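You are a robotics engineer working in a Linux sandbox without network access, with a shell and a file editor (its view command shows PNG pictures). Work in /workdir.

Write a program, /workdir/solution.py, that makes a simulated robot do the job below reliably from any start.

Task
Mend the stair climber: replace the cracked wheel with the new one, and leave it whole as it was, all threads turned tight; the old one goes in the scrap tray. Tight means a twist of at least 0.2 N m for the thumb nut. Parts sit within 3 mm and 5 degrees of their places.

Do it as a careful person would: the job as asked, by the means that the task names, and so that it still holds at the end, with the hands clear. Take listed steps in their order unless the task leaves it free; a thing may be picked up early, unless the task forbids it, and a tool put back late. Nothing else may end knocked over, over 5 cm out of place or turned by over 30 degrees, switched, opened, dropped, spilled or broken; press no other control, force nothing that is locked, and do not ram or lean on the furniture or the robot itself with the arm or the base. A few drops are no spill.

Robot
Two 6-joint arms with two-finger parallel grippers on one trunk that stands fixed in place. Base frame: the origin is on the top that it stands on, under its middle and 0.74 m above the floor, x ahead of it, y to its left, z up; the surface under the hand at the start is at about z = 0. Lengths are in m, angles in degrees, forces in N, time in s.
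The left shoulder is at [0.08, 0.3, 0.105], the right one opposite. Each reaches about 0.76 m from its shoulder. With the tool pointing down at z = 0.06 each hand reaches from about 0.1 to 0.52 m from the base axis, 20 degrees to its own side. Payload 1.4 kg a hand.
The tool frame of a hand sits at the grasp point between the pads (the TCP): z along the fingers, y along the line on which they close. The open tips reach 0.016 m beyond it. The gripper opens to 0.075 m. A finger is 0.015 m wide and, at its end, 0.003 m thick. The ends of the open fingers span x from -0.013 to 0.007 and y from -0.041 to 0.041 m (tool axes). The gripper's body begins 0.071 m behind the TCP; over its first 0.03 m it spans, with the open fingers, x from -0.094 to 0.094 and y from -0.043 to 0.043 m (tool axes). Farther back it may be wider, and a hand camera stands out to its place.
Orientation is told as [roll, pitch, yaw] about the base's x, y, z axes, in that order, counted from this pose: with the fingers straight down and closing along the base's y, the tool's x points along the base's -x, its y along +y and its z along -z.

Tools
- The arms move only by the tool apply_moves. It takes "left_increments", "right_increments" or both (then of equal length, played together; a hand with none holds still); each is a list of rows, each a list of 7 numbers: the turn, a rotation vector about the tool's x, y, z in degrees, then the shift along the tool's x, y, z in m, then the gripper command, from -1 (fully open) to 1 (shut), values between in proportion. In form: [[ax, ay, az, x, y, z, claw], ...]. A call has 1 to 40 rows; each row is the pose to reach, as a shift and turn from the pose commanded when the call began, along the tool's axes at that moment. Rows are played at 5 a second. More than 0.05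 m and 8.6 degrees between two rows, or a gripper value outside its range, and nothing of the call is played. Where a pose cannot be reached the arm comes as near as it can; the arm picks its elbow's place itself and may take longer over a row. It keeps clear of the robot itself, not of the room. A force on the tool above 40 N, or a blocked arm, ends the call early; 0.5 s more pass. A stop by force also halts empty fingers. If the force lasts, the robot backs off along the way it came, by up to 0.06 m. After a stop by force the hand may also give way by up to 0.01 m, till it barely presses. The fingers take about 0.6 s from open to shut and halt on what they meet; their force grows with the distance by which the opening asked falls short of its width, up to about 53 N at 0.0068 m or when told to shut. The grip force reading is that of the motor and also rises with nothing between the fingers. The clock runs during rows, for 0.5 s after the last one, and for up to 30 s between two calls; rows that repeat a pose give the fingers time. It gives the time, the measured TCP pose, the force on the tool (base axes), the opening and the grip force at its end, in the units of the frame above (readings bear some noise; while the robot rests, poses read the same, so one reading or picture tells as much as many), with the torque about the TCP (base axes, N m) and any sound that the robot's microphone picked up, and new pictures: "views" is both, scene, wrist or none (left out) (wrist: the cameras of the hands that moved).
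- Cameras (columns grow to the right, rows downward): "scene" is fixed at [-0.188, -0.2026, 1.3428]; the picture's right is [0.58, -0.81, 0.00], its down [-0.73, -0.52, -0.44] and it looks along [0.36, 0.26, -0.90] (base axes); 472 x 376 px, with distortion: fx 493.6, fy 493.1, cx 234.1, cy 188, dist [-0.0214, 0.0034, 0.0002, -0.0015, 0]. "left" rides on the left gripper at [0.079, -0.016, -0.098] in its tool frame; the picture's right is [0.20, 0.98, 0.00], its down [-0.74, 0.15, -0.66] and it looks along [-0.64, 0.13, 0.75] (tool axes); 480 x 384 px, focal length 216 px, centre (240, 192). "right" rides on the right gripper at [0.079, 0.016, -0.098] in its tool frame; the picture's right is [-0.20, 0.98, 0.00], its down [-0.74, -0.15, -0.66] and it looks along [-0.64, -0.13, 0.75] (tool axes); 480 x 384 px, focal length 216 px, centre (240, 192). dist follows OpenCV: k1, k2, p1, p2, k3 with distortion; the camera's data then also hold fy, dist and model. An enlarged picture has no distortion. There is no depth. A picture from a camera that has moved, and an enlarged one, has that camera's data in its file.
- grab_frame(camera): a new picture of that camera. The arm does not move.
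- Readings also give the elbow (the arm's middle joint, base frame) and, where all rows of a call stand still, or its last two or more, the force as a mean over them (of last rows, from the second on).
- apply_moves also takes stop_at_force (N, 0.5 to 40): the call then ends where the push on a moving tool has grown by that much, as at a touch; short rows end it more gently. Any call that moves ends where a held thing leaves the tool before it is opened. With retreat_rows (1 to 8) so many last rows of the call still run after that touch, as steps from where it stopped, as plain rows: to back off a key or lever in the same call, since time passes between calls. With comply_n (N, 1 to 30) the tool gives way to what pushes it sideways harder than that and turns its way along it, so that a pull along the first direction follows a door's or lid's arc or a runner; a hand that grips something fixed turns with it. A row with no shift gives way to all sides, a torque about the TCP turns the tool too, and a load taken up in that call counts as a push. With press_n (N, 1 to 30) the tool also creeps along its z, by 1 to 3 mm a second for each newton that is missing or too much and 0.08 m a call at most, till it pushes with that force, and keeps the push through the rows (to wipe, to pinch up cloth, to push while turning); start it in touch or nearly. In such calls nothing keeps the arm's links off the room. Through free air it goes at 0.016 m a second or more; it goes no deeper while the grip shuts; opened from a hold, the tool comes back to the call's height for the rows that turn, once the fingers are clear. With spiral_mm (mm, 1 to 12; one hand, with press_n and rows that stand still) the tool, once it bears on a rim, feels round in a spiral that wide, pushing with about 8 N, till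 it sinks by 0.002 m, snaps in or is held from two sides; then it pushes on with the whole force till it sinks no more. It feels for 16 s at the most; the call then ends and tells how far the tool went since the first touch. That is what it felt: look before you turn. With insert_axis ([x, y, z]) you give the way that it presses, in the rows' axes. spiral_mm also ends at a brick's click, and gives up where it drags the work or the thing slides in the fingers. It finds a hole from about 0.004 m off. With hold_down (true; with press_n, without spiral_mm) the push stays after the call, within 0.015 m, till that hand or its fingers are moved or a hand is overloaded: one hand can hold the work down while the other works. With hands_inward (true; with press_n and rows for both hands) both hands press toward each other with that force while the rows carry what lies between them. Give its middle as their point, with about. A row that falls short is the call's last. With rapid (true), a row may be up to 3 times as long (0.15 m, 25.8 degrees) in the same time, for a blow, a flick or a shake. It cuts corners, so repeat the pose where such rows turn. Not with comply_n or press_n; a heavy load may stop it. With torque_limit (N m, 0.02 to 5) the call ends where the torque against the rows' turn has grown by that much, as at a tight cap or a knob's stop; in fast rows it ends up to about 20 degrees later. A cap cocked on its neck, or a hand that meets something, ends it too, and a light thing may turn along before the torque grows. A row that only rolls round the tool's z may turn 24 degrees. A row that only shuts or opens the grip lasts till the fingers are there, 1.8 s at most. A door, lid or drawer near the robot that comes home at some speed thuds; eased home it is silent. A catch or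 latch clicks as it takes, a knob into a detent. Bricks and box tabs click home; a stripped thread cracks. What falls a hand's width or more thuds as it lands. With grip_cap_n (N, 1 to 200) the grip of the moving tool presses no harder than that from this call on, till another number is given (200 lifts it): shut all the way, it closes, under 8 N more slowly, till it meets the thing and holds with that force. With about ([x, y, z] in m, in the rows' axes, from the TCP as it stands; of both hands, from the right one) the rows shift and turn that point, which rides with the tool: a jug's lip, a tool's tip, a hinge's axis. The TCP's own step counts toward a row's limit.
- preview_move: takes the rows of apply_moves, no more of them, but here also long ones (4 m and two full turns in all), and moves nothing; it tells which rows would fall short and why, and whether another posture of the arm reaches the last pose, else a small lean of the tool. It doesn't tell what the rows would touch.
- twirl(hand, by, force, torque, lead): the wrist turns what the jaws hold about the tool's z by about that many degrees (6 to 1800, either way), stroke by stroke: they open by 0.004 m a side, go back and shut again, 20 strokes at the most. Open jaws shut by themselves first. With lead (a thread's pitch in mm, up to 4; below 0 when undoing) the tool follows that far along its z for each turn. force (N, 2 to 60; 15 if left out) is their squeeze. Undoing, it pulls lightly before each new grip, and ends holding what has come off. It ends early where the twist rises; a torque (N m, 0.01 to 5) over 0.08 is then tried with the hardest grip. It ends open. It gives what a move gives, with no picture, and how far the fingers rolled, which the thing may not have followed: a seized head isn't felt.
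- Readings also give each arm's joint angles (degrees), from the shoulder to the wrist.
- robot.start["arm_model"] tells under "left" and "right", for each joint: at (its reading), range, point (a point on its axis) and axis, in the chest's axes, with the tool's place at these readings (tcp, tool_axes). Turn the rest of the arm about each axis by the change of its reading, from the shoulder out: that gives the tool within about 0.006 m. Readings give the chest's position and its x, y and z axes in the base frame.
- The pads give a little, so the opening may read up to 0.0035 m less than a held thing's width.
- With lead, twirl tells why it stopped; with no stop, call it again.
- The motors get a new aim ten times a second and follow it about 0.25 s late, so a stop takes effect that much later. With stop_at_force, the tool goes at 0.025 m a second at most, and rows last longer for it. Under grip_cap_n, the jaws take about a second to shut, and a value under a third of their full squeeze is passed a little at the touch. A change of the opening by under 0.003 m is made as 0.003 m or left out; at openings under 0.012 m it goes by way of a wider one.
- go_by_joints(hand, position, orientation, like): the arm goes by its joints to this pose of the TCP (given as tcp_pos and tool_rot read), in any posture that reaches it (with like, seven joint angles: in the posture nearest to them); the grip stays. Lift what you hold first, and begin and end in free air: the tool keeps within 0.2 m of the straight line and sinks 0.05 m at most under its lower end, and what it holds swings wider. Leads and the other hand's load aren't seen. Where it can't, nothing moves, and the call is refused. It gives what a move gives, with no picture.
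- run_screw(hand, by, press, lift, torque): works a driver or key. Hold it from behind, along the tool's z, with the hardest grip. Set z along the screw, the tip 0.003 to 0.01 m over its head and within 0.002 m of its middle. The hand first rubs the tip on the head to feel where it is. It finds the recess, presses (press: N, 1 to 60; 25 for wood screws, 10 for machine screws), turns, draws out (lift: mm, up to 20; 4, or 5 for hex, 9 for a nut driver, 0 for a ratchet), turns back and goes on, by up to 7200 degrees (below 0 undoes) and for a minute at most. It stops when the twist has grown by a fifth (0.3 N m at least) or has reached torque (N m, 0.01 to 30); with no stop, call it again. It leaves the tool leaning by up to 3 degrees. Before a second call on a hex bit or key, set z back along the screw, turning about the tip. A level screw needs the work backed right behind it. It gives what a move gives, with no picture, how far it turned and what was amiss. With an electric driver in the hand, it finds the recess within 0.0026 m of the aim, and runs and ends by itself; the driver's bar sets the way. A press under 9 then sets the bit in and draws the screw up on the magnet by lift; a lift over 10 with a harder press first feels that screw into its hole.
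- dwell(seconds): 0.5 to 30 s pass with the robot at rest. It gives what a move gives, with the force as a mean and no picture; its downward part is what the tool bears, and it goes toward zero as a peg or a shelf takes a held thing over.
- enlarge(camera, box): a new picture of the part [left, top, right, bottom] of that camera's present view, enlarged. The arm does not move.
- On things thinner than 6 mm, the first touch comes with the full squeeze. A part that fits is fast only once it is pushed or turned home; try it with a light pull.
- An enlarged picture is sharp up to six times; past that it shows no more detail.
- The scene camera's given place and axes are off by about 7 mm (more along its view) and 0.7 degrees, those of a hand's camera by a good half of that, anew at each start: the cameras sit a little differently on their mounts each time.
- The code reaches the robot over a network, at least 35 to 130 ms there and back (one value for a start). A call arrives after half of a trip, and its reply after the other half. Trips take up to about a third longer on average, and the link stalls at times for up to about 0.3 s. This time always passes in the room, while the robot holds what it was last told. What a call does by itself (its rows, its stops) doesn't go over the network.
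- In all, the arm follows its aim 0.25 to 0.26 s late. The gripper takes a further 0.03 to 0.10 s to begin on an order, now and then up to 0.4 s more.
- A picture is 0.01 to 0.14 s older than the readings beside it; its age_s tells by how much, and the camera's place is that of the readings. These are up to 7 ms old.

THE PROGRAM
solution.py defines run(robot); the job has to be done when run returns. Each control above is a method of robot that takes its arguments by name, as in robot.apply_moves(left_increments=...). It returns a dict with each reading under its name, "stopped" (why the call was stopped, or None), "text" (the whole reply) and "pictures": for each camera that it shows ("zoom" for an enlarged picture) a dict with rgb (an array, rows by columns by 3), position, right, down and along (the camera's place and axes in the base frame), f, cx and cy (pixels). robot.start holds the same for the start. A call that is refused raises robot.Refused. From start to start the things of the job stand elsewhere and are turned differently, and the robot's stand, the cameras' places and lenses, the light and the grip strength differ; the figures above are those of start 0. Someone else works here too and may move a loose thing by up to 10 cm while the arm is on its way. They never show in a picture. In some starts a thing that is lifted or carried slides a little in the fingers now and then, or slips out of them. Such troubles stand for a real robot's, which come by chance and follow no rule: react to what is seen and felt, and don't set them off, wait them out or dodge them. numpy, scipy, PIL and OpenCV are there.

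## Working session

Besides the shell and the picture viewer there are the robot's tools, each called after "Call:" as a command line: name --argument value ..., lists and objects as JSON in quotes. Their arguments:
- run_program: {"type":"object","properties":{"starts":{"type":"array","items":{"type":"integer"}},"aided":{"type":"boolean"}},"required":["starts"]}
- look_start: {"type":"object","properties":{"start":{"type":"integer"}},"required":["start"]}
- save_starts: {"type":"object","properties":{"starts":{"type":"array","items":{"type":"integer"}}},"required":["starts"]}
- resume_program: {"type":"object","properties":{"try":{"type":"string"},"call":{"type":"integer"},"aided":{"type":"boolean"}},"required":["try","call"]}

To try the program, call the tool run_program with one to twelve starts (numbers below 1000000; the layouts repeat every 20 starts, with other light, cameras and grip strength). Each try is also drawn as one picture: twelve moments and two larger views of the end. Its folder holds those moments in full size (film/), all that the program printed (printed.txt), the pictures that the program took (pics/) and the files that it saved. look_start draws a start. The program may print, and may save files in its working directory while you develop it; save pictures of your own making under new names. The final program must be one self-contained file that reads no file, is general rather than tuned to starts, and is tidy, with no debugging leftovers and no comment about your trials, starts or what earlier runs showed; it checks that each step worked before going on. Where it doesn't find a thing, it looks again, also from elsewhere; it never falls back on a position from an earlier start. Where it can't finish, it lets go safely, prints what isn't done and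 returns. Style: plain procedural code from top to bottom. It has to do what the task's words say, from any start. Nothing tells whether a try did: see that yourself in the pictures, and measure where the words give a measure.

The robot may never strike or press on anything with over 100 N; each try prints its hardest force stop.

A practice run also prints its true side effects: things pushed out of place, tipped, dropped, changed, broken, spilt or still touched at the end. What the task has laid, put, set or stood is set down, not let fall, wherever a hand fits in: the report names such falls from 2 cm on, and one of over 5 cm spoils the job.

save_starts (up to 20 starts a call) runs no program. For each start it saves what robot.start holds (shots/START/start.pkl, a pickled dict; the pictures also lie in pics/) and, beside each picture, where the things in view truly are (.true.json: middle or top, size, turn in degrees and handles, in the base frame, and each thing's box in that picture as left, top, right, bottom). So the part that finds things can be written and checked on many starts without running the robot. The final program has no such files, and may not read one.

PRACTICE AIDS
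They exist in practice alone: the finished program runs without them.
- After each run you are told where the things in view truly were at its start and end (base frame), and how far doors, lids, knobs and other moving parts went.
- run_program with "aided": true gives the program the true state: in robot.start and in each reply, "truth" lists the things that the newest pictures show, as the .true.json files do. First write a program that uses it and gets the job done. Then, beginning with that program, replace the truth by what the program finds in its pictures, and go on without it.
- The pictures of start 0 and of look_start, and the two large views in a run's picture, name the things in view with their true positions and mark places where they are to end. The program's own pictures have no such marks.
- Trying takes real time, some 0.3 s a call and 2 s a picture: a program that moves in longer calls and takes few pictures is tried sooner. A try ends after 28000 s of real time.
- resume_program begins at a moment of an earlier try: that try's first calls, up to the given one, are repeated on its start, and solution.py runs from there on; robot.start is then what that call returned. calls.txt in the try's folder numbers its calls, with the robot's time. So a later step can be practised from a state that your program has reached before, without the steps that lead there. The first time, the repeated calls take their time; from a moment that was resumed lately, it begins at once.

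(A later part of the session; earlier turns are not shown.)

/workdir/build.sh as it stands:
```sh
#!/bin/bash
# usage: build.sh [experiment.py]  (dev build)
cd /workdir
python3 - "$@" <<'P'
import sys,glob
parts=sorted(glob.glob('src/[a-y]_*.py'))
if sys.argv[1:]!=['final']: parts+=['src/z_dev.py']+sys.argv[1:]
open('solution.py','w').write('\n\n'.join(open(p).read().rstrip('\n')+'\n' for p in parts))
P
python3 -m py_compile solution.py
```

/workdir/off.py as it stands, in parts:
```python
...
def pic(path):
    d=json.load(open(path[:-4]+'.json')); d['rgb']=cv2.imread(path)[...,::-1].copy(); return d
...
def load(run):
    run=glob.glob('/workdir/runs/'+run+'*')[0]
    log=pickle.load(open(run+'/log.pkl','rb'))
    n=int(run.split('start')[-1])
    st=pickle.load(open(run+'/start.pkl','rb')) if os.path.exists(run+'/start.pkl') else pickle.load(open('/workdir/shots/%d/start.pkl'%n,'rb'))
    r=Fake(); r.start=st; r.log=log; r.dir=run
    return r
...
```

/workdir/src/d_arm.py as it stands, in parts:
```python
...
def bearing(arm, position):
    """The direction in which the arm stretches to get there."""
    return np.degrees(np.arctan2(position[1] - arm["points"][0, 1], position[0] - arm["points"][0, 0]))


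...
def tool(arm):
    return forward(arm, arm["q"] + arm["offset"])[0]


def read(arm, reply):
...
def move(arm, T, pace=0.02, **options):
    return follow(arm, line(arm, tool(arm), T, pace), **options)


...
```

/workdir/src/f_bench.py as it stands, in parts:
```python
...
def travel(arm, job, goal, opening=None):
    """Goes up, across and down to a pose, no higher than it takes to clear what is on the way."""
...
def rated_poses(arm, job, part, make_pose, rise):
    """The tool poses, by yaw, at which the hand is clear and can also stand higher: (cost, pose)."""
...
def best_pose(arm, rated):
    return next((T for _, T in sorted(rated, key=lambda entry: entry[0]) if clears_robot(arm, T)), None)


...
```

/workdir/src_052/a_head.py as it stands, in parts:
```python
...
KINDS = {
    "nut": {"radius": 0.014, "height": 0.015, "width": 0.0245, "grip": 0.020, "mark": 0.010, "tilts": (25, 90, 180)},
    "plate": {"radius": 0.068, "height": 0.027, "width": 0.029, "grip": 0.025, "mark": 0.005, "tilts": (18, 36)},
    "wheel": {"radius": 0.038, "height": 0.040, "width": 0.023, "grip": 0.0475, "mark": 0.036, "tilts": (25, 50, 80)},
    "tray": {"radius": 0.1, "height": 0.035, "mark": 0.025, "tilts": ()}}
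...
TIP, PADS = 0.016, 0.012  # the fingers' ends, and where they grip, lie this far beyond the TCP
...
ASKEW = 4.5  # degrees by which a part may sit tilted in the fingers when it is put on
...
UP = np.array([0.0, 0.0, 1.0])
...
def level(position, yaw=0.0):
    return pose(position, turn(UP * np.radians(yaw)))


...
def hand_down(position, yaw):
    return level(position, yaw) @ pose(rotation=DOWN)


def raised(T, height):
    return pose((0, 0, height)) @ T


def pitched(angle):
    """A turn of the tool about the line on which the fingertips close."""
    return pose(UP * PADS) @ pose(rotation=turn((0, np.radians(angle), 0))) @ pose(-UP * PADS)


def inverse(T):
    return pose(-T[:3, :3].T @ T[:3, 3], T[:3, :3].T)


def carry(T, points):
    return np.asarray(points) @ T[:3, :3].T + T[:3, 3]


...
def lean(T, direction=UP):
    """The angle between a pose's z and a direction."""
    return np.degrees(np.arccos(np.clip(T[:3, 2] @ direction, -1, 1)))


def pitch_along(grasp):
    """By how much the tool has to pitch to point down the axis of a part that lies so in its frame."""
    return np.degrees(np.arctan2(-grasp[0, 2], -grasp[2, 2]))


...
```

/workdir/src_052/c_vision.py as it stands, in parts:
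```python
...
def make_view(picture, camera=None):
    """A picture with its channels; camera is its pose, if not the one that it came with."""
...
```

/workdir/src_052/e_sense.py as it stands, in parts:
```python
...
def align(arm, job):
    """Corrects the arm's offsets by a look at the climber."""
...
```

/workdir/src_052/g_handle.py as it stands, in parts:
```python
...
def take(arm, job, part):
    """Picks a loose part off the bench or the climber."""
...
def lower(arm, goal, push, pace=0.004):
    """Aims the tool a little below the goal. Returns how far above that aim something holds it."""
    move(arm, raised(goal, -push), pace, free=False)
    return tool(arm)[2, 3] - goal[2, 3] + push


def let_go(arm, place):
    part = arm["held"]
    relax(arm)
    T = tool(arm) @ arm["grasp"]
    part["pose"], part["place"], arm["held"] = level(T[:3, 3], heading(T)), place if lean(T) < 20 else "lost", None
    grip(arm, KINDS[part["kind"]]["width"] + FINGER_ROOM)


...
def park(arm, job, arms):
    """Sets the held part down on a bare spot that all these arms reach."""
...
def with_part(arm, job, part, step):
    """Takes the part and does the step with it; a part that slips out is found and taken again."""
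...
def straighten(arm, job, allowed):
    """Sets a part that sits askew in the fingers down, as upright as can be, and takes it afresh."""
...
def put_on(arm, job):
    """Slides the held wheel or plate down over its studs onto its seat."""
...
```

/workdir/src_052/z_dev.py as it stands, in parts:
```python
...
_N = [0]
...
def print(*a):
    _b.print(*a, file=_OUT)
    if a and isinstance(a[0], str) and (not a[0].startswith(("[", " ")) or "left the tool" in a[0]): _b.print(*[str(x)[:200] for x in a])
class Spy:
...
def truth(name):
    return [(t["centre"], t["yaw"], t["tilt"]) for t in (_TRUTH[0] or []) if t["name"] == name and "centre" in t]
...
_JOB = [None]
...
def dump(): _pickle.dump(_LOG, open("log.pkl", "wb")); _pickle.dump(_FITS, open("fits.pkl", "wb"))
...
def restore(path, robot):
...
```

```bash
cd /workdir; python - <<'E'
exec(open('/workdir/off.py').read())
p=pic('runs/055_start237/pics/257_zoom.png'); v=make_view(p); C=v['camera']
def back(px,z):
    d=C[:3,:3]@np.r_[(np.array(px)-v['centre'])/v['f'],1]; return C[:3,3]+d*(z-C[2,3])/d[2]
print('plate corner',back((637-480,269),0.003)*1000,back((715-480,277),0.003)*1000,back((626-480,362),0.003)*1000,'wheel',back((727-480,197),0.03)*1000)
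E
cat > exp/near.py <<'E'
def plant(arm, job, part, p):
    """Puts the held wheel at p with whatever grasp reaches it."""
    global grasp_poses
    where = level((*p, 0))
    T = best_pose(arm, grasp_poses(arm, job, part, where))
    if T is None: print("no pose for", p); return False
    pitch = pitch_along(inverse(T) @ where)
    print("PLANT", p, "pitch %.0f" % pitch, "lean %.0f" % lean(T, -UP))
    if abs(pitch - pitch_along(arm["grasp"])) > 4:
        park(arm, job, [arm])
        old = grasp_poses
        def forced(a, j, pt, w):
            pads = carry(w, UP * (KINDS["wheel"]["grip"] - PADS))
            return rated_poses(a, j, pt, lambda yaw: hand_down(pads + UP * PADS, yaw) @ pitched(lean(T, -UP)), 0.0)
        grasp_poses = forced
        try: take(arm, job, part)
        finally: grasp_poses = old
    travel(arm, job, raised(T, 0.02))
    lower(arm, T, 0.004)
    let_go(arm, "bench")
    move(arm, raised(tool(arm), 0.03), 0.008)
    travel(arm, job, hand_down(job["climber"][:3, 3] + UP * 0.15, bearing(arm, job["climber"][:3, 3]) ))
    align(arm, job)
    return True
def trial(robot, ck, cases):
    robot = Spy(robot)
    st = restore(ck, robot)
    job, arm = st["job"], st["arm"]; _JOB[0] = job
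    read(arm, robot.start); arm["aim"] = arm["q"]
    spare = job["spare"]
    try:
        take(arm, job, spare)
        for p, belief in cases:
            if not plant(arm, job, spare, p): continue
            spare["pose"] = level((*belief, 0)); n = _N[0]
            print("LIES", truth("wheel")[:1])
            with_part(arm, job, spare, lambda: straighten(arm, job, ASKEW))
            print("GOT", p, "calls", _N[0] - n, "lean %.1f" % lean(arm["grasp"], -UP), truth("wheel")[:1])
        with_part(arm, job, spare, lambda: put_on(arm, job))
        print("DONE", truth("wheel"))
    except (Trouble, Slipped) as t: print("Stopped:", repr(t))
    finally: dump()
E
cat > exp/x.py <<'E'
def run(robot):
    trial(robot, "/workdir/runs/054_start237/ck_228.pkl", [((0.142, -0.3), (0.19, -0.24)), ((0.133, -0.28), (0.175, -0.24)), ((0.133, -0.335), (0.175, -0.24)), ((0.1, -0.155), (0.14, -0.205)), ((0.05, -0.12), (0.12, -0.16))])
E
./build.sh exp/near.py exp/x.py
```

```text
plate corner [  80.77 -201.88    3.  ] [  83.22 -255.23    3.  ] [  17.4  -203.25    3.  ] wheel [ 134.12 -254.84   30.  ]
```

Call:
resume_program --try "053_start237" --call 216 --aided true

```text
start 237: the program ran to its end; ended at 795 s after 225 calls; force stops 0; side effects: none; picture: runs/059_start237/film.png
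truly, at the start (base frame, m): wheel middle [0.194, -0.204, 0.02], turned 72.0 degrees; wheel middle [0.389, -0.09, 0.045], turned -90.0 degrees; wheel middle [0.308, -0.043, 0.045], turned -90.0 degrees; star plate middle [0.348, -0.09, 0.08], turned -90.0 degrees; thumb nut middle [0.389, -0.09, 0.078], turned -90.0 degrees; thumb nut middle [0.308, -0.043, 0.078], turned -90.0 degrees; thumb nut middle [0.308, -0.137, 0.078], turned -90.0 degrees; cracked wheel middle [0.308, -0.137, 0.045], turned -90.0 degrees; scrap tray top [0.33, -0.425, 0.004], turned -90.0 degrees; scrap tray middle [0.33, -0.425, 0.018], turned -90.0 degrees; stock carton middle [0.475, 0.475, 0.025], turned -91.0 degrees; stock carton middle [0.285, 0.475, 0.025], turned -89.0 degrees; leaflet middle [0.558, -0.088, 0.133], turned -87.0 degrees; stock carton middle [0.665, 0.475, 0.025], turned -89.0 degrees; stock carton middle [0.475, -0.655, 0.025], turned -89.0 degrees; stock carton middle [0.285, -0.655, 0.025], turned -91.0 degrees
truly, at the end (base frame, m): wheel middle [0.147, -0.255, 0.02], turned 57.0 degrees; wheel middle [0.389, -0.09, 0.045], turned -90.0 degrees; wheel middle [0.308, -0.043, 0.045], turned -90.0 degrees; star plate middle [0.167, -0.064, 0.014], turned -59.0 degrees; thumb nut middle [0.301, -0.266, 0.008], turned -99.0 degrees; thumb nut middle [0.384, -0.259, 0.008], turned -107.0 degrees; thumb nut middle [0.235, 0.017, 0.008], turned -2.0 degrees; cracked wheel middle [0.329, -0.425, 0.024], turned -151.0 degrees; scrap tray top [0.33, -0.425, 0.004], turned -90.0 degrees; stock carton middle [0.475, 0.475, 0.025], turned -91.0 degrees; stock carton middle [0.285, 0.475, 0.025], turned -89.0 degrees; leaflet middle [0.558, -0.088, 0.133], turned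 -87.0 degrees; stock carton middle [0.665, 0.475, 0.025], turned -89.0 degrees; scrap tray middle [0.33, -0.425, 0.018], turned -90.0 degrees
Stopped: Trouble("the new wheel can't be found within reach")
```

```bash
cd /workdir; grep -v "fallen" runs/059_start237/log.txt | cut -c1-200 | head -60; grep fallen runs/059_start237/log.txt | awk '{for(i=1;i<=NF;i++) if($i=="best" && $(i+1)>0.3) print}' | cut -c1-200 | head -30; python - <<'E'
import glob,json,os,cv2,numpy as np
fs=sorted(glob.glob('runs/059_start237/pics/*_zoom.json'),key=lambda f:int(os.path.basename(f).split('_')[0]))
ims=[]
for f in fs:
    d=json.load(open(f))
    if d['position'][2]<0.5 and d['f']<220:
        im=cv2.resize(cv2.imread(f[:-5]+'.png'),(384,307)); cv2.putText(im,os.path.basename(f)[:3],(3,16),0,0.6,(0,255,255),2); ims.append(im)
ims=ims[:20]; ims+=[ims[0]*0]*(-len(ims)%5)
cv2.imwrite('m.png',np.vstack([np.hstack(ims[i:i+5]) for i in range(0,len(ims),5)]))
E
```

```text
[228 t3] >> take new wheel
   [229 preview_move] every row is in reach
[230 t5]   travel   | tcp [ 185.18 -203.42   65.99] yaw 36.9 lean 1.5 w 40.9 F [-1.1, -2.6, -0.9] Mz 0.05 
[231 t6]       fit 0.05 [-1.91 -3.76 -0.62] [ 0.21 -0.99  0.01]
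[231 t6]   see new wheel False | tcp [ 185.18 -203.42   65.99] yaw 36.9 lean 1.5 w 40.9 F [-1.1, -2.6, -0.9] Mz 0.05 
[231 t6] >> search new wheel
[232 t9]   travel   | tcp [ 216.99 -177.37  143.77] yaw 37.2 lean 8.9 w 40.9 F [-1.9, -1.9, -1.8] Mz -0.03 
[240 t28]   make_out new wheel None 
[242 t32]   travel   | tcp [ 286.96 -204.4   145.55] yaw 22.5 lean 0.4 w 40.9 F [-3.5, -1.5, -2.0] Mz 0.02 
[255 t66]   make_out new wheel None 
[257 t72]   travel   | tcp [ 214.71 -107.75  147.65] yaw 50.1 lean 0.4 w 40.9 F [-1.4, -2.7, -2.6] Mz -0.02 
[265 t90]   make_out new wheel None 
[267 t95]   travel   | tcp [ 164.59 -126.92  152.39] yaw 57.9 lean 8.3 w 40.9 F [1.6, 2.2, 1.3] Mz -0.01 
[275 t114]   make_out new wheel None 
[277 t125]   travel   | tcp [ 217.92 -170.11  147.89] yaw 38.9 lean 9.0 w 40.9 F [-0.2, -1.2, 0.6] Mz 0.03 
[283 t138]   make_out new wheel None 
[285 t145]   travel   | tcp [ 247.3  -243.52  150.  ] yaw 15.7 lean 8.3 w 40.9 F [2.6, 0.8, 1.1] Mz -0.05 
[292 t166]   make_out new wheel None 
[294 t178]   travel   | tcp [ 385.92 -175.53  152.22] yaw 20.7 lean 0.8 w 40.9 F [-4.2, -1.2, -2.2] Mz -0.06 
[304 t207]   make_out new wheel None 
[306 t216]   travel   | tcp [342.24 -47.05 150.38] yaw 41.1 lean 4.1 w 40.9 F [-0.2, -0.3, 1.6] Mz 0.01 
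[307 t217]       fit 0.94 [ 1.7  -1.01  1.42] [ 0.18 -0.04 -0.06]
[307 t217]   align  True off [ 0.17 -0.12  0.65  1.61 -0.74  0.09] | tcp [340.6  -45.56 148.83] yaw 41.2 lean 4.0 w 40.9 F [-0.2, -0.3, 1.6] Mz 0.01 
[311 t225]   make_out new wheel None 
[313 t233]   travel   | tcp [187.47  17.69 150.67] yaw 67.6 lean 0.2 w 40.9 F [-0.9, -4.2, -2.6] Mz 0.02 
[324 t261]   make_out new wheel None 
[326 t266]   travel   | tcp [152.62 -61.03 148.31] yaw 68.8 lean 0.8 w 40.9 F [1.6, 2.2, 2.5] Mz -0.02 
[328 t269]   make_out new wheel None 
[330 t277]   travel   | tcp [ 165.56 -138.45  151.38] yaw 56.3 lean 8.5 w 40.9 F [0.7, 2.7, 1.9] Mz -0.02 
[335 t284]   make_out new wheel None 
[337 t291]   travel   | tcp [ 221.97 -182.44  146.34] yaw 35.7 lean 9.5 w 40.9 F [-0.1, -1.1, 0.6] Mz 0.06 
[343 t301]   make_out new wheel None 
[345 t307]   travel   | tcp [ 252.49 -273.23  149.91] yaw 7.8 lean 4.9 w 40.9 F [2.7, 0.3, 1.6] Mz -0.03 
[350 t316]   make_out new wheel None 
[352 t324]   travel   | tcp [ 218.54 -185.99  148.47] yaw 35.3 lean 8.4 w 40.9 F [-2.5, -2.7, -1.8] Mz -0.05 
[359 t340]   make_out new wheel None 
[361 t353]   travel   | tcp [ 344.43 -362.44  147.49] yaw -12.4 lean 0.2 w 40.9 F [-3.6, 0.8, -2.2] Mz 0.02 
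[367 t369]   make_out new wheel None 
[369 t384]   travel   | tcp [ 227.31 -153.59  148.3 ] yaw 40.3 lean 0.4 w 40.9 F [-1.9, -2.1, -2.2] Mz 0.05 
[380 t422]   make_out new wheel None 
[382 t432]   travel   | tcp [ 383.69 -119.8   153.44] yaw 29.2 lean 3.1 w 40.9 F [-3.9, -2.5, -3.0] Mz 0.04 
[383 t433]       fit 0.96 [-0.04 -2.9  -1.54] [-0.2   0.09 -0.38]
[383 t433]   align  True off [ 0.49  0.2  -0.25  2.   -0.88  0.02] | tcp [ 383.7  -117.06  154.97] yaw 29.6 lean 3.2 w 40.9 F [-3.9, -2.5, -3.0] Mz 0.04 
[388 t447]   make_out new wheel None 
[390 t455]   travel   | tcp [ 382.44 -132.28  140.87] yaw 27.8 lean 0.5 w 40.9 F [3.1, 1.8, 1.7] Mz 0.04 
[391 t456]       fit 0.95 [-0.32 -0.25  0.35] [-0.11 -0.07  0.19]
[391 t456]   align  True off [ 0.36  0.25 -0.2   1.92 -1.01  0.09] | tcp [ 382.8  -132.49  140.36] yaw 27.6 lean 0.5 w 40.9 F [3.1, 1.8, 1.7] Mz 0.04 
[401 t488]   make_out new wheel None 
[403 t497]   travel   | tcp [ 371.73 -116.95  148.91] yaw 30.4 lean 1.7 w 40.9 F [3.8, 2.8, 2.0] Mz -0.02 
[404 t498]       fit 0.98 [-1.01  2.58  0.85] [0.26 0.05 0.23]
[404 t498]   align  True off [ 0.13  0.19  0.06  1.81 -0.76  0.08] | tcp [ 372.48 -119.04  148.26] yaw 30.2 lean 1.7 w 40.9 F [3.8, 2.8, 2.0] Mz -0.02 
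[409 t513]   make_out new wheel None 
[411 t524]   travel   | tcp [341.34  -0.69 149.12] yaw 46.9 lean 7.3 w 40.9 F [-3.4, -3.4, -2.6] Mz -0.03 
[412 t525]       fit 1.00 [0.85 1.68 0.81] [0.18 0.11 0.02]
[412 t525]   align  True off [ 0.21 -0.47  1.43  1.16 -0.55  0.14] | tcp [340.24  -1.9  148.07] yaw 46.8 lean 7.3 w 40.9 F [-3.4, -3.4, -2.6] Mz -0.03 
[416 t539]   make_out new wheel None 
[418 t556]   travel   | tcp [ 225.6  -202.16  150.  ] yaw 30.4 lean 8.2 w 40.9 F [1.6, 2.2, 1.1] Mz -0.06 
[425 t580]   make_out new wheel None 
[427 t596]   travel   | tcp [281.42   9.76 148.75] yaw 54.5 lean 4.1 w 40.9 F [-2.2, -3.0, -1.5] Mz -0.02 
[438 t644]   make_out new wheel None 
[234 t12]       fallen [ 165.05 -274.34    0.  ] best 0.41 [ 138.47 -257.53    2.04] lean 2 all 2:0.41 72:0.14 52:0.10 84:0.08 53:0.07 80:0.05 level 0.04
[269 t98]       fallen [ 171.65 -259.31    0.  ] best 0.37 [ 139.96 -256.22    3.19] lean 3 all 3:0.37 3:0.36 76:0.10 52:0.10 88:0.07 83:0.04 level 0.04
[276 t119]       fallen [281.15  11.19   0.  ] best 0.31 [258.76  26.37  29.21] lean 83 all 83:0.31 84:0.30 53:0.28 75:0.21 52:0.19 77:0.18 level 0.16
[279 t128]       fallen [ 166.4  -271.87    0.  ] best 0.39 [ 138.35 -257.83    2.04] lean 3 all 3:0.39 3:0.37 86:0.16 72:0.12 53:0.09 50:0.07 level 0.05
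[293 t169]       fallen [ 140.45 -251.7     0.  ] best 0.63 [ 141.98 -254.35    2.13] lean 0 all 0:0.63 2:0.59 2:0.59 2:0.58 2:0.57 2:0.57 level 0.63
[293 t170]       fallen [ 140.95 -254.7     0.  ] best 0.64 [ 142.01 -254.36    2.02] lean 0 all 0:0.64 2:0.59 2:0.59 2:0.58 2:0.58 2:0.58 level 0.64
[339 t293]       fallen [ 165.24 -272.4     0.  ] best 0.40 [ 137.05 -256.04    4.22] lean 4 all 4:0.40 49:0.09 90:0.09 54:0.06 0:0.05 85:0.04 level 0.05
[351 t318]       fallen [ 141.55 -256.59    0.  ] best 0.79 [ 141.75 -254.29    3.1 ] lean 0 all 0:0.79 0:0.74 1:0.74 0:0.73 1:0.73 1:0.73 level 0.79
[351 t319]       fallen [ 139.8  -255.34    0.  ] best 0.79 [ 141.72 -254.29    3.23] lean 0 all 0:0.79 1:0.75 0:0.74 0:0.73 1:0.73 1:0.73 level 0.79
[351 t320]       fallen [ 155.55 -225.59    0.  ] best 0.32 [ 143.25 -262.86   -0.41] lean 28 all 28:0.32 45:0.30 24:0.26 41:0.26 56:0.22 47:0.19 level 0.09
[351 t321]       fallen [ 127.55 -225.59    0.  ] best 0.33 [ 138.84 -266.8    13.09] lean 45 all 45:0.33 41:0.33 36:0.30 25:0.29 80:0.16 77:0.16 level 0.08
[354 t326]       fallen [ 164.55 -273.84    0.  ] best 0.44 [ 136.41 -255.96    4.31] lean 4 all 4:0.44 48:0.10 52:0.09 89:0.09 72:0.06 0:0.06 level 0.06
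[359 t340]       fallen [ 141.55 -256.59    0.  ] best 0.48 [ 137.   -258.43   -0.14] lean 2 all 2:0.48 1:0.47 3:0.46 3:0.46 2:0.46 3:0.45 level 0.47
[360 t345]       fallen [ 163.8  -230.84    0.  ] best 0.34 [ 141.74 -255.55    3.01] lean 3 all 3:0.34 3:0.34 76:0.21 83:0.20 43:0.16 52:0.14 level 0.11
[368 t373]       fallen [ 143.12 -256.15    0.  ] best 0.97 [ 141.22 -254.35    6.34] lean 0 all 0:0.97 1:0.91 1:0.90 1:0.90 2:0.89 0:0.88 level 0.97
[368 t377]       fallen [ 155.37 -283.65    0.  ] best 0.31 [ 141.35 -242.97   10.09] lean 42 all 42:0.31 78:0.16 44:0.14 85:0.14 54:0.14 87:0.14 level 0.12
[381 t427]       fallen [ 169.05 -237.09    0.  ] best 0.35 [ 141.95 -255.83    2.31] lean 4 all 4:0.35 82:0.33 76:0.19 80:0.18 21:0.17 64:0.14 level 0.08
[410 t516]       fallen [507.95  82.02   0.  ] best 0.37 [471.03  68.3    5.79] lean 50 all 50:0.37 80:0.34 33:0.28 29:0.27 42:0.23 79:0.23 level 0.20
[439 t653]       fallen [271.9  -54.06   0.  ] best 0.31 [256.98 -30.22  34.49] lean 81 all 81:0.31 87:0.18 82:0.13 74:0.12 52:0.11 53:0.11 level 0.10
```

View /workdir/m.png

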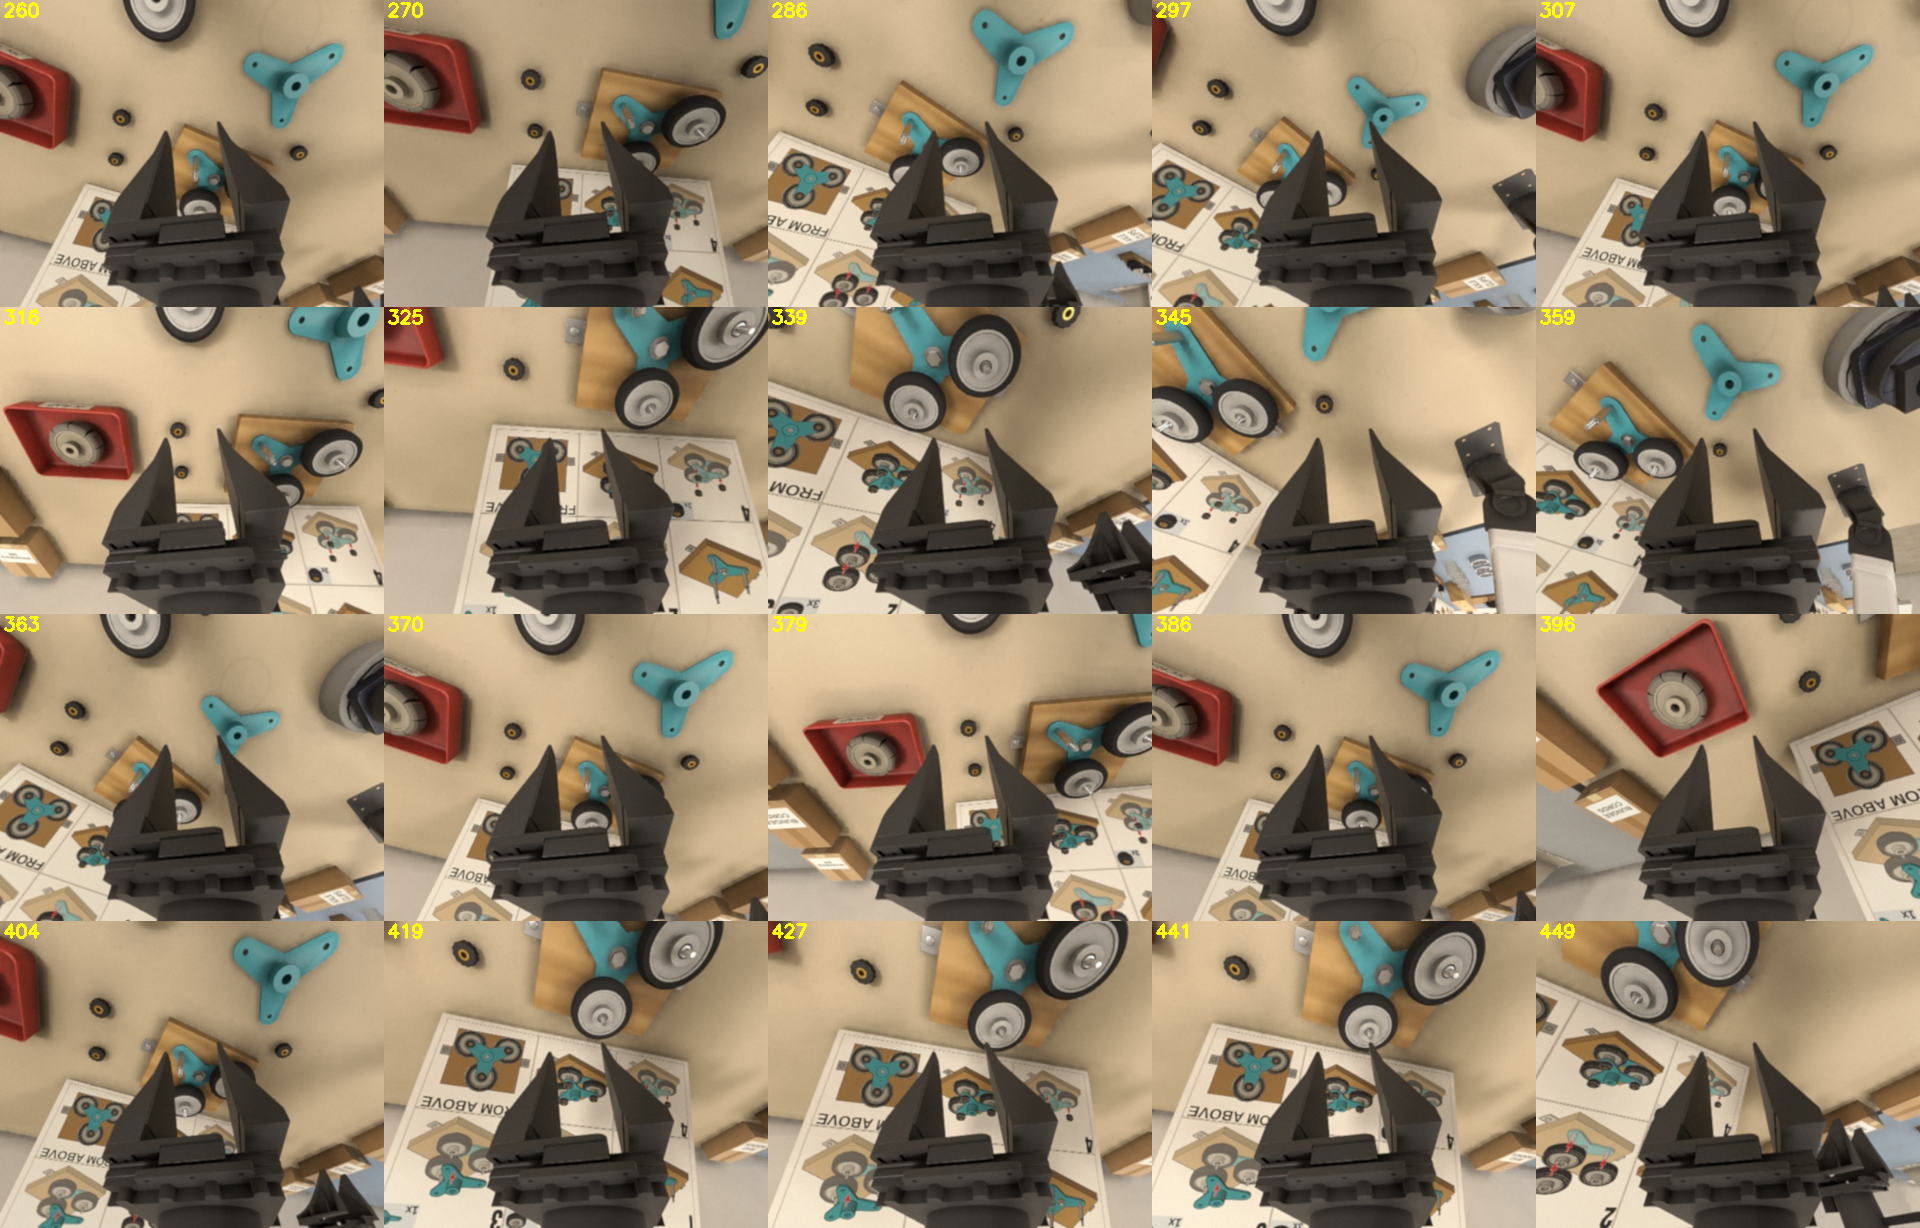

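```bash
cd /workdir && ls && wc -l src/*.py && diff -r src src_052; cat build.sh
```

```text
__pycache__
ba.py
base.py
build.sh
cal.py
ed.py
exp
kin.py
m.png
mont.py
o.png
off.py
pics
plot.py
runs
sheet.py
shots
solution.py
src
src_022
src_036
src_041
src_051
src_052
start0
t.py
t2.py
tmp
  151 src/a_head.py
  212 src/b_shapes.py
  249 src/c_vision.py
  230 src/d_arm.py
  170 src/e_sense.py
  249 src/f_bench.py
  273 src/g_handle.py
  174 src/h_nuts.py
  152 src/i_job.py
  119 src/z_dev.py
 1979 total
diff -r src/d_arm.py src_052/d_arm.py
194,197c194
<     try:
<         path = line(arm, tool(arm), raised(T, 0.08), 0.05)[-39:] + [eased(arm, beyond)]
<     except Trouble:
<         return False
---
>     path = line(arm, tool(arm), raised(T, 0.08), 0.05)[-39:] + [eased(arm, beyond)]
diff -r src/f_bench.py src_052/f_bench.py
177,179c177
<     # The camera shows what lies between the hand and the shoulder only if the fingers point that way.
<     pitch = np.clip(np.degrees(np.arctan2(stretch(arm, point) - stretch(arm, position), 0.15)), 0, 30)
<     return hand_down(point + UP * 0.15, bearing(arm, point) + angle) @ pitched(pitch)
---
>     return hand_down(point + UP * 0.15, bearing(arm, point) + angle)
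199c197
<         if (apart.all() or part["kind"] in ("plate", "tray")) and clear_of_robot(job, mark, 0.075) \
---
>         if (apart.all() or part["kind"] in ("plate", "tray")) and clear_of_robot(job, mark, 0.09) \
#!/bin/bash
# usage: build.sh [experiment.py]  (dev build)
cd /workdir
python3 - "$@" <<'P'
import sys,glob
parts=sorted(glob.glob('src/[a-y]_*.py'))
if sys.argv[1:]!=['final']: parts+=['src/z_dev.py']+sys.argv[1:]
open('solution.py','w').write('\n\n'.join(open(p).read().rstrip('\n')+'\n' for p in parts))
P
python3 -m py_compile solution.py
```

```bash
cd /workdir && cat src/f_bench.py
```

```text
# ---------------------------------------------------------------- getting about over the bench

def loose(job, but):
    """The things that are known to lie on the bench or in the tray."""
    return [part for part in job["parts"]
            if part["place"] in ("bench", "tray") and part["pose"] is not None and part is not but]


def obstacles(job, but=None):
    """Everything known to stand on the bench, as solids."""
    local = np.array(climber_solids(job, but) + board_solids())
    solids = np.c_[carry(job["climber"], local[:, :3] * [1, 1, 0])[:, :2], local[:, 2:]].tolist()
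    return np.array(solids + [solid for part in loose(job, but) for solid in solids_of(part["kind"], part["pose"])])


def overlap(points, solids, margin):
    """How far the points would have to rise to be clear over all solids within the margin."""
    near = np.linalg.norm(points[:, None, :2] - solids[:, :2], axis=-1) < solids[:, 2] + margin
    return max(0.0, ((solids[:, 4] - points[:, None, 2]) * near).max())


def load_points(arm):
    points = hand_points(arm["opening"])
    if arm["held"]:
        solids = solids_of(arm["held"]["kind"], np.eye(4))
        points = np.vstack([points] + [carry(arm["grasp"], hull_of(solid)[:12]) for solid in solids])
    return points


def travel(arm, job, goal, opening=None):
    """Goes up, across and down to a pose, no higher than it takes to clear what is on the way."""
    start, solids, points = tool(arm), obstacles(job), load_points(arm)
    if distance(start[:3, 3], goal[:3, 3]) > 0.04:
        # A loose thing may have been moved anywhere.
        solids = np.vstack([solids, [0, 0, 1, 0, KINDS["wheel"]["height"]]])
    height = max(start[2, 3], goal[2, 3])
    for _ in range(4):
        lifted, over = raised(start, height - start[2, 3]), raised(goal, height - goal[2, 3])
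        across = line(arm, lifted, over, 0.02)
        rise = max(overlap(carry(raised(forward(arm, q + arm["offset"])[0], -0.014), points), solids, 0.02)
                   for q in across)
        if rise < 0.001:
            break
        height += rise
    path = line(arm, start, lifted, 0.01) if height > start[2, 3] + 0.002 else []
    path += across + (line(arm, over, goal, 0.01) if height > goal[2, 3] + 0.002 else [])
    if follow(arm, path, opening=opening):
        raise Trouble("the hand ran into something")


def clear_of_robot(job, position, margin):
    """Whether a position, or each of several, lies ahead of the trunk and this far from it and the shoulders."""
    feet = np.array([arm["points"][0, :2] for arm in job["arms"]] + [(-0.03, 0)])
    ahead = position[..., 0] > margin - 0.1
    return ahead & (np.linalg.norm(position[..., None, :2] - feet, axis=-1).min(-1) > margin)


def leans_safely(T):
    """Whether a hand at this pose keeps its body off the bench and its wrist from the trunk."""
    tcp, wrist = np.linalg.norm(carry(T, [(0, 0, 0), WRIST])[:, :2], axis=1)
    return lean(T, -UP) < MOST_PITCH + 3 and wrist > min(tcp, 0.25) - 0.02


def into_leaflet(job, T, points):
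    """How far a hand at this pose may reach into the leaflet, which leans back beyond the climber's front."""
    local = inverse(job["climber"]) @ T
    x, _, z = carry(local, np.vstack([points, WRIST])).T
    return max(0.0, (x - LEAFLET["slope"] * z).max() - max(LEAFLET["nearest"], local[0, 3] + 0.02))


def rated_poses(arm, job, part, make_pose, rise):
    """The tool poses, by yaw, at which the hand is clear and can also stand higher: (cost, pose)."""
    solids, points = obstacles(job, but=part), hand_points(KINDS[part["kind"]]["width"] + FINGER_ROOM)
    facing, rated = bearing(arm, make_pose(0)[:3, 3]), []
    for angle in (0, 30, -30, 60, -60, 90, -90):
        T = make_pose(facing + angle)
        if not leans_safely(T):
            continue
        try:
            low, high = (forward(arm, eased(arm, raised(T, up)) + arm["offset"])[0] for up in (0, rise))
        except Trouble:
            continue
        # Open fingers bear a lean about their closing line better than one across it.
        weights = [1 if arm["held"] else 3, 1, 1]
        forced = [np.linalg.norm(weights * turn_vector(T[:3, :3].T @ reached[:3, :3])) for reached in (low, high)]
        crowding = sum(overlap(carry(low, points), solids, margin) > 0 for margin in (0.004, 0.008, 0.012, 0.016, 0.02))
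        if crowding < 5:
            cost = np.degrees(np.mean(forced)) + abs(angle) / 120 + 3 * crowding + 500 * into_leaflet(job, low, points)
            rated.append((cost, low))
    return rated


def grasp_poses(arm, job, part, where):
    """Poses of the tool round a part that lies there, the cheaper the more nearly they are along its axis."""
    axis, pads = where[:3, 2], carry(where, UP * (KINDS[part["kind"]]["grip"] - PADS))

    def at(yaw, pitch):
        across = unit(toward(yaw + 90) - (toward(yaw + 90) @ axis) * axis)
        down = unit(across[2] * across - UP)
        T = pose(pads - PADS * down, np.c_[np.cross(across, down), across, down])
        if pitch is None:
            pitch = np.clip(pitch_along(inverse(T) @ where), -MOST_PITCH, MOST_PITCH)
        return T @ pitched(pitch)

    def rated(pitch):
        return [(cost + abs(pitch_along(inverse(T) @ where)) / 2, T)
                for cost, T in rated_poses(arm, job, part, lambda yaw: at(yaw, pitch), 0.0) if cost < 30]

    in_line = rated(None)
    if in_line and stretch(arm, pads) > 0.18 and lean(where) < 8:
        return in_line
    # Close to the shoulder or to other things, or beside a tilted part, the hand may have no room to be in line.
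    return in_line + [entry for pitch in (0, 15, -15, 28, -28, MOST_PITCH, -MOST_PITCH) for entry in rated(pitch)]


def placing_poses(arm, job, position, rise=0.0):
    """Poses of the tool that hold its part at this position, turned any way, as nearly upright as it can."""
    pitch = pitch_along(arm["grasp"])
    back = inverse(pitched(np.clip(pitch, -MOST_PITCH, MOST_PITCH) - pitch) @ arm["grasp"])
    return rated_poses(arm, job, arm["held"], lambda yaw: level(position, yaw - heading(back)) @ back, rise)


def best_pose(arm, rated):
    return next((T for _, T in sorted(rated, key=lambda entry: entry[0]) if clears_robot(arm, T)), None)


def has_room(arm, job, part, spot):
    """Whether the hand can work at a spot; to right an overturned part it has to lean both ways there."""
    overturned = arm["held"] is part and lean(arm["grasp"], -UP) > 2 * MOST_PITCH
    point = spot + UP * KINDS[part["kind"]]["grip"]
    for pitch in (0, MOST_PITCH, -MOST_PITCH) if overturned else (0,):
        rated = rated_poses(arm, job, part, lambda yaw: hand_down(point, yaw) @ pitched(pitch), 0.0)
        if not any(cost < (7 if pitch else 10) for cost, _ in rated):
            return False
    return True


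def choose_spot(arms, job, part):
    """A bare spot on the bench near the climber where these arms can set the part down and take it again."""
    grid, radius = job["grid"], KINDS[part["kind"]]["radius"]
    taken = obstacles(job, but=part)[:, :3].tolist() + job["blocked"]
    taken += [[*other["spot"][:2], KINDS[other["kind"]]["radius"] + 0.008]
              for other in job["parts"] if other is not part and other["spot"] is not None]
    taken = np.array(taken + [[*carry(job["climber"], (0.01, y, 0))[:2], 0.085] for y in (-0.03, 0.03)])
    gap = (np.linalg.norm(grid[..., None, :] - taken[:, :2], axis=-1) - taken[:, 2]).min(-1) - radius
    unseen = np.maximum(0, radius + 0.015 - distance_transform_edt(job["bare"]) * (grid[1, 0, 0] - grid[0, 0, 0]))
    offsets = grid - job["climber"][:2, 3]
    cost = np.linalg.norm(offsets, axis=-1) + 8 * unseen + 2 * np.maximum(0, 0.055 - gap)
    for arm in arms:
        out = np.linalg.norm(grid - arm["points"][0, :2], axis=-1)
        cost = cost + 3 * np.maximum(0, out - 0.37) + 3 * np.maximum(0, 0.22 - out)
        cost = cost + 8 * np.maximum(0, 0.21 - from_other_arm(arm, grid))
    # The leaflet stands beyond the climber's front.
    cost[(gap < 0.02) | (offsets @ job["climber"][:2, 0] > 0.05) | ~clear_of_robot(job, grid, 0.185)] = np.inf
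    while np.isfinite(cost.min()):
        spot = np.r_[grid[np.unravel_index(np.argmin(cost), cost.shape)], 0]
        if all(has_room(arm, job, part, spot) for arm in arms):
            return spot
        cost[np.linalg.norm(grid - spot[:2], axis=-1) < 0.015] = np.inf
    raise Trouble("there is no room on the bench for the " + part["name"])


def spot_is_bare(arm, spot, radius):
    view = past_load(arm, hand_view(arm, around(pose(spot), radius + 0.06, 0, 0)))
    grid = ground_grid(spot, radius + 0.06, 0.003)
    bare, shown = bare_bench(view, grid)
    return (shown & ~bare & (np.linalg.norm(grid - spot[:2], axis=-1) < radius + 0.005)).sum() < 12


def viewpoint(arm, job, position, angle=0):
    """A pose as near over the position as is safe, from which the hand's camera has it in view."""
    for share in np.linspace(1, 0, 21):
        point = job["climber"][:3, 3] + share * (position - job["climber"][:3, 3]) * [1, 1, 0]
        if clear_of_robot(job, point, 0.19) and from_other_arm(arm, point) > 0.2 and stretch(arm, point) < 0.42 \
                and carry(inverse(job["climber"]), point)[0] < 0.06:
            break
    # The camera shows what lies between the hand and the shoulder only if the fingers point that way.
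    pitch = np.clip(np.degrees(np.arctan2(stretch(arm, point) - stretch(arm, position), 0.15)), 0, 30)
    return hand_down(point + UP * 0.15, bearing(arm, point) + angle) @ pitched(pitch)


def known_marks(job, but):
    """The places at which the other nuts and wheels and the plate show, and how near to each this part can lie."""
    marks, gaps = [], []
    for part in job["parts"]:
        T = job["climber"] @ part["seat"] if part["place"] == "climber" else part["pose"]
        if part is not but and part["place"] not in ("hand", "lost") and T is not None and part["kind"] != "tray":
            marks.append(carry(T, UP * KINDS[part["kind"]]["mark"]))
            gaps.append(1.2 * KINDS[part["kind"]]["radius"] if part["kind"] == but["kind"] else 0.012)
    return np.array(marks), np.array(gaps)


def sightings(view, job, part, centre, half, foot=0.0):
    """Places in the view where the part may lie: within reach, and not in line with another part."""
    eye, (marks, gaps), places = view["camera"][:3, 3], known_marks(job, part), []
    for T in find_parts(view, part["kind"], centre, half, foot):
        mark = carry(T, UP * KINDS[part["kind"]]["mark"])
        apart = np.linalg.norm(np.cross(marks - mark, unit(mark - eye)), axis=1) > np.maximum(0.016, 0.7 * gaps)
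        if (apart.all() or part["kind"] in ("plate", "tray")) and clear_of_robot(job, mark, 0.075) \
                and carry(inverse(job["climber"]), mark)[0] < 0.19:
            places.append(T)
    return places[:4]


def rated_sightings(view, job, part, centre, half):
    """The sightings, each with how well the part's outline fits there: (support, place)."""
    return [(max(support for support, _ in fit_fallen(view, part["kind"], T)), T)
            for T in sightings(view, job, part, centre, half)]


def make_out(arm, job, part, place):
    """The pose near this one at which the hand's camera makes out the part, on the bench or the climber, or None."""
    kind, view = part["kind"], past_load(arm, hand_view(arm))
    guesses = [T for foot in (0.0, 0.035, 0.07) for T in sightings(view, job, part, place[:3, 3], 0.18, foot)
               if foot == 0 or distance(T[:3, 3], job["climber"][:3, 3]) < 0.13] + [place]
    if part["seat"] is not None and distance(place[:3, 3], (job["climber"] @ part["seat"])[:3, 3]) < 0.12:
        guesses.insert(0, job["climber"] @ part["seat"])
    # The climber's lower star looks much like the plate.
    (marks, gaps), star, best = known_marks(job, part), carry(job["climber"], UP * (STAR["lower"] + 0.005)), (0.5, None)
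    for guess in guesses:
        for support, seen in fit_fallen(view_of(arm, kind, guess, 0.02), kind, guess):
            mark = carry(seen, UP * KINDS[kind]["mark"])
            apart = (np.linalg.norm(marks - mark, axis=1) > gaps).all() and np.linalg.norm(star - mark) > 0.012
            if apart and support > best[0]:
                best = (support, seen)
        if best[0] > 0.7:
            break
    return best[1]


def search(arm, job, part):
    """Yields where a lost part is, looking where it was, where the scene camera sees its like, and round about."""
    last = job["climber"] if part["pose"] is None else part["pose"]
    places = [pose(reach * toward(360 * k / count)) @ last
              for reach, count in ((0.0, 1), (0.1, 5), (0.22, 8)) for k in range(count)]
    half, hints = 0.5 if part["kind"] == "tray" else 0.2, []
    while places:
        place = places.pop(0)
        travel(arm, job, viewpoint(arm, job, place[:3, 3]))
        if distance(tool(arm)[:3, 3], job["climber"][:3, 3]) < 0.1:
            align(arm, job)
        seen = make_out(arm, job, part, place)
        if seen is not None:
            yield seen
        for support, T in rated_sightings(scene_view(job, around(place, half, 0, 0)), job, part, place[:3, 3], half):
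            likely = support > 0.7 or part["kind"] == "tray"
            if len(hints) < 8 + 8 * likely and all(distance(T[:3, 3], hint[:3, 3]) > 0.02 for hint in hints):
                hints.append(T)
                places.insert(0 if likely else len(places), T)
```

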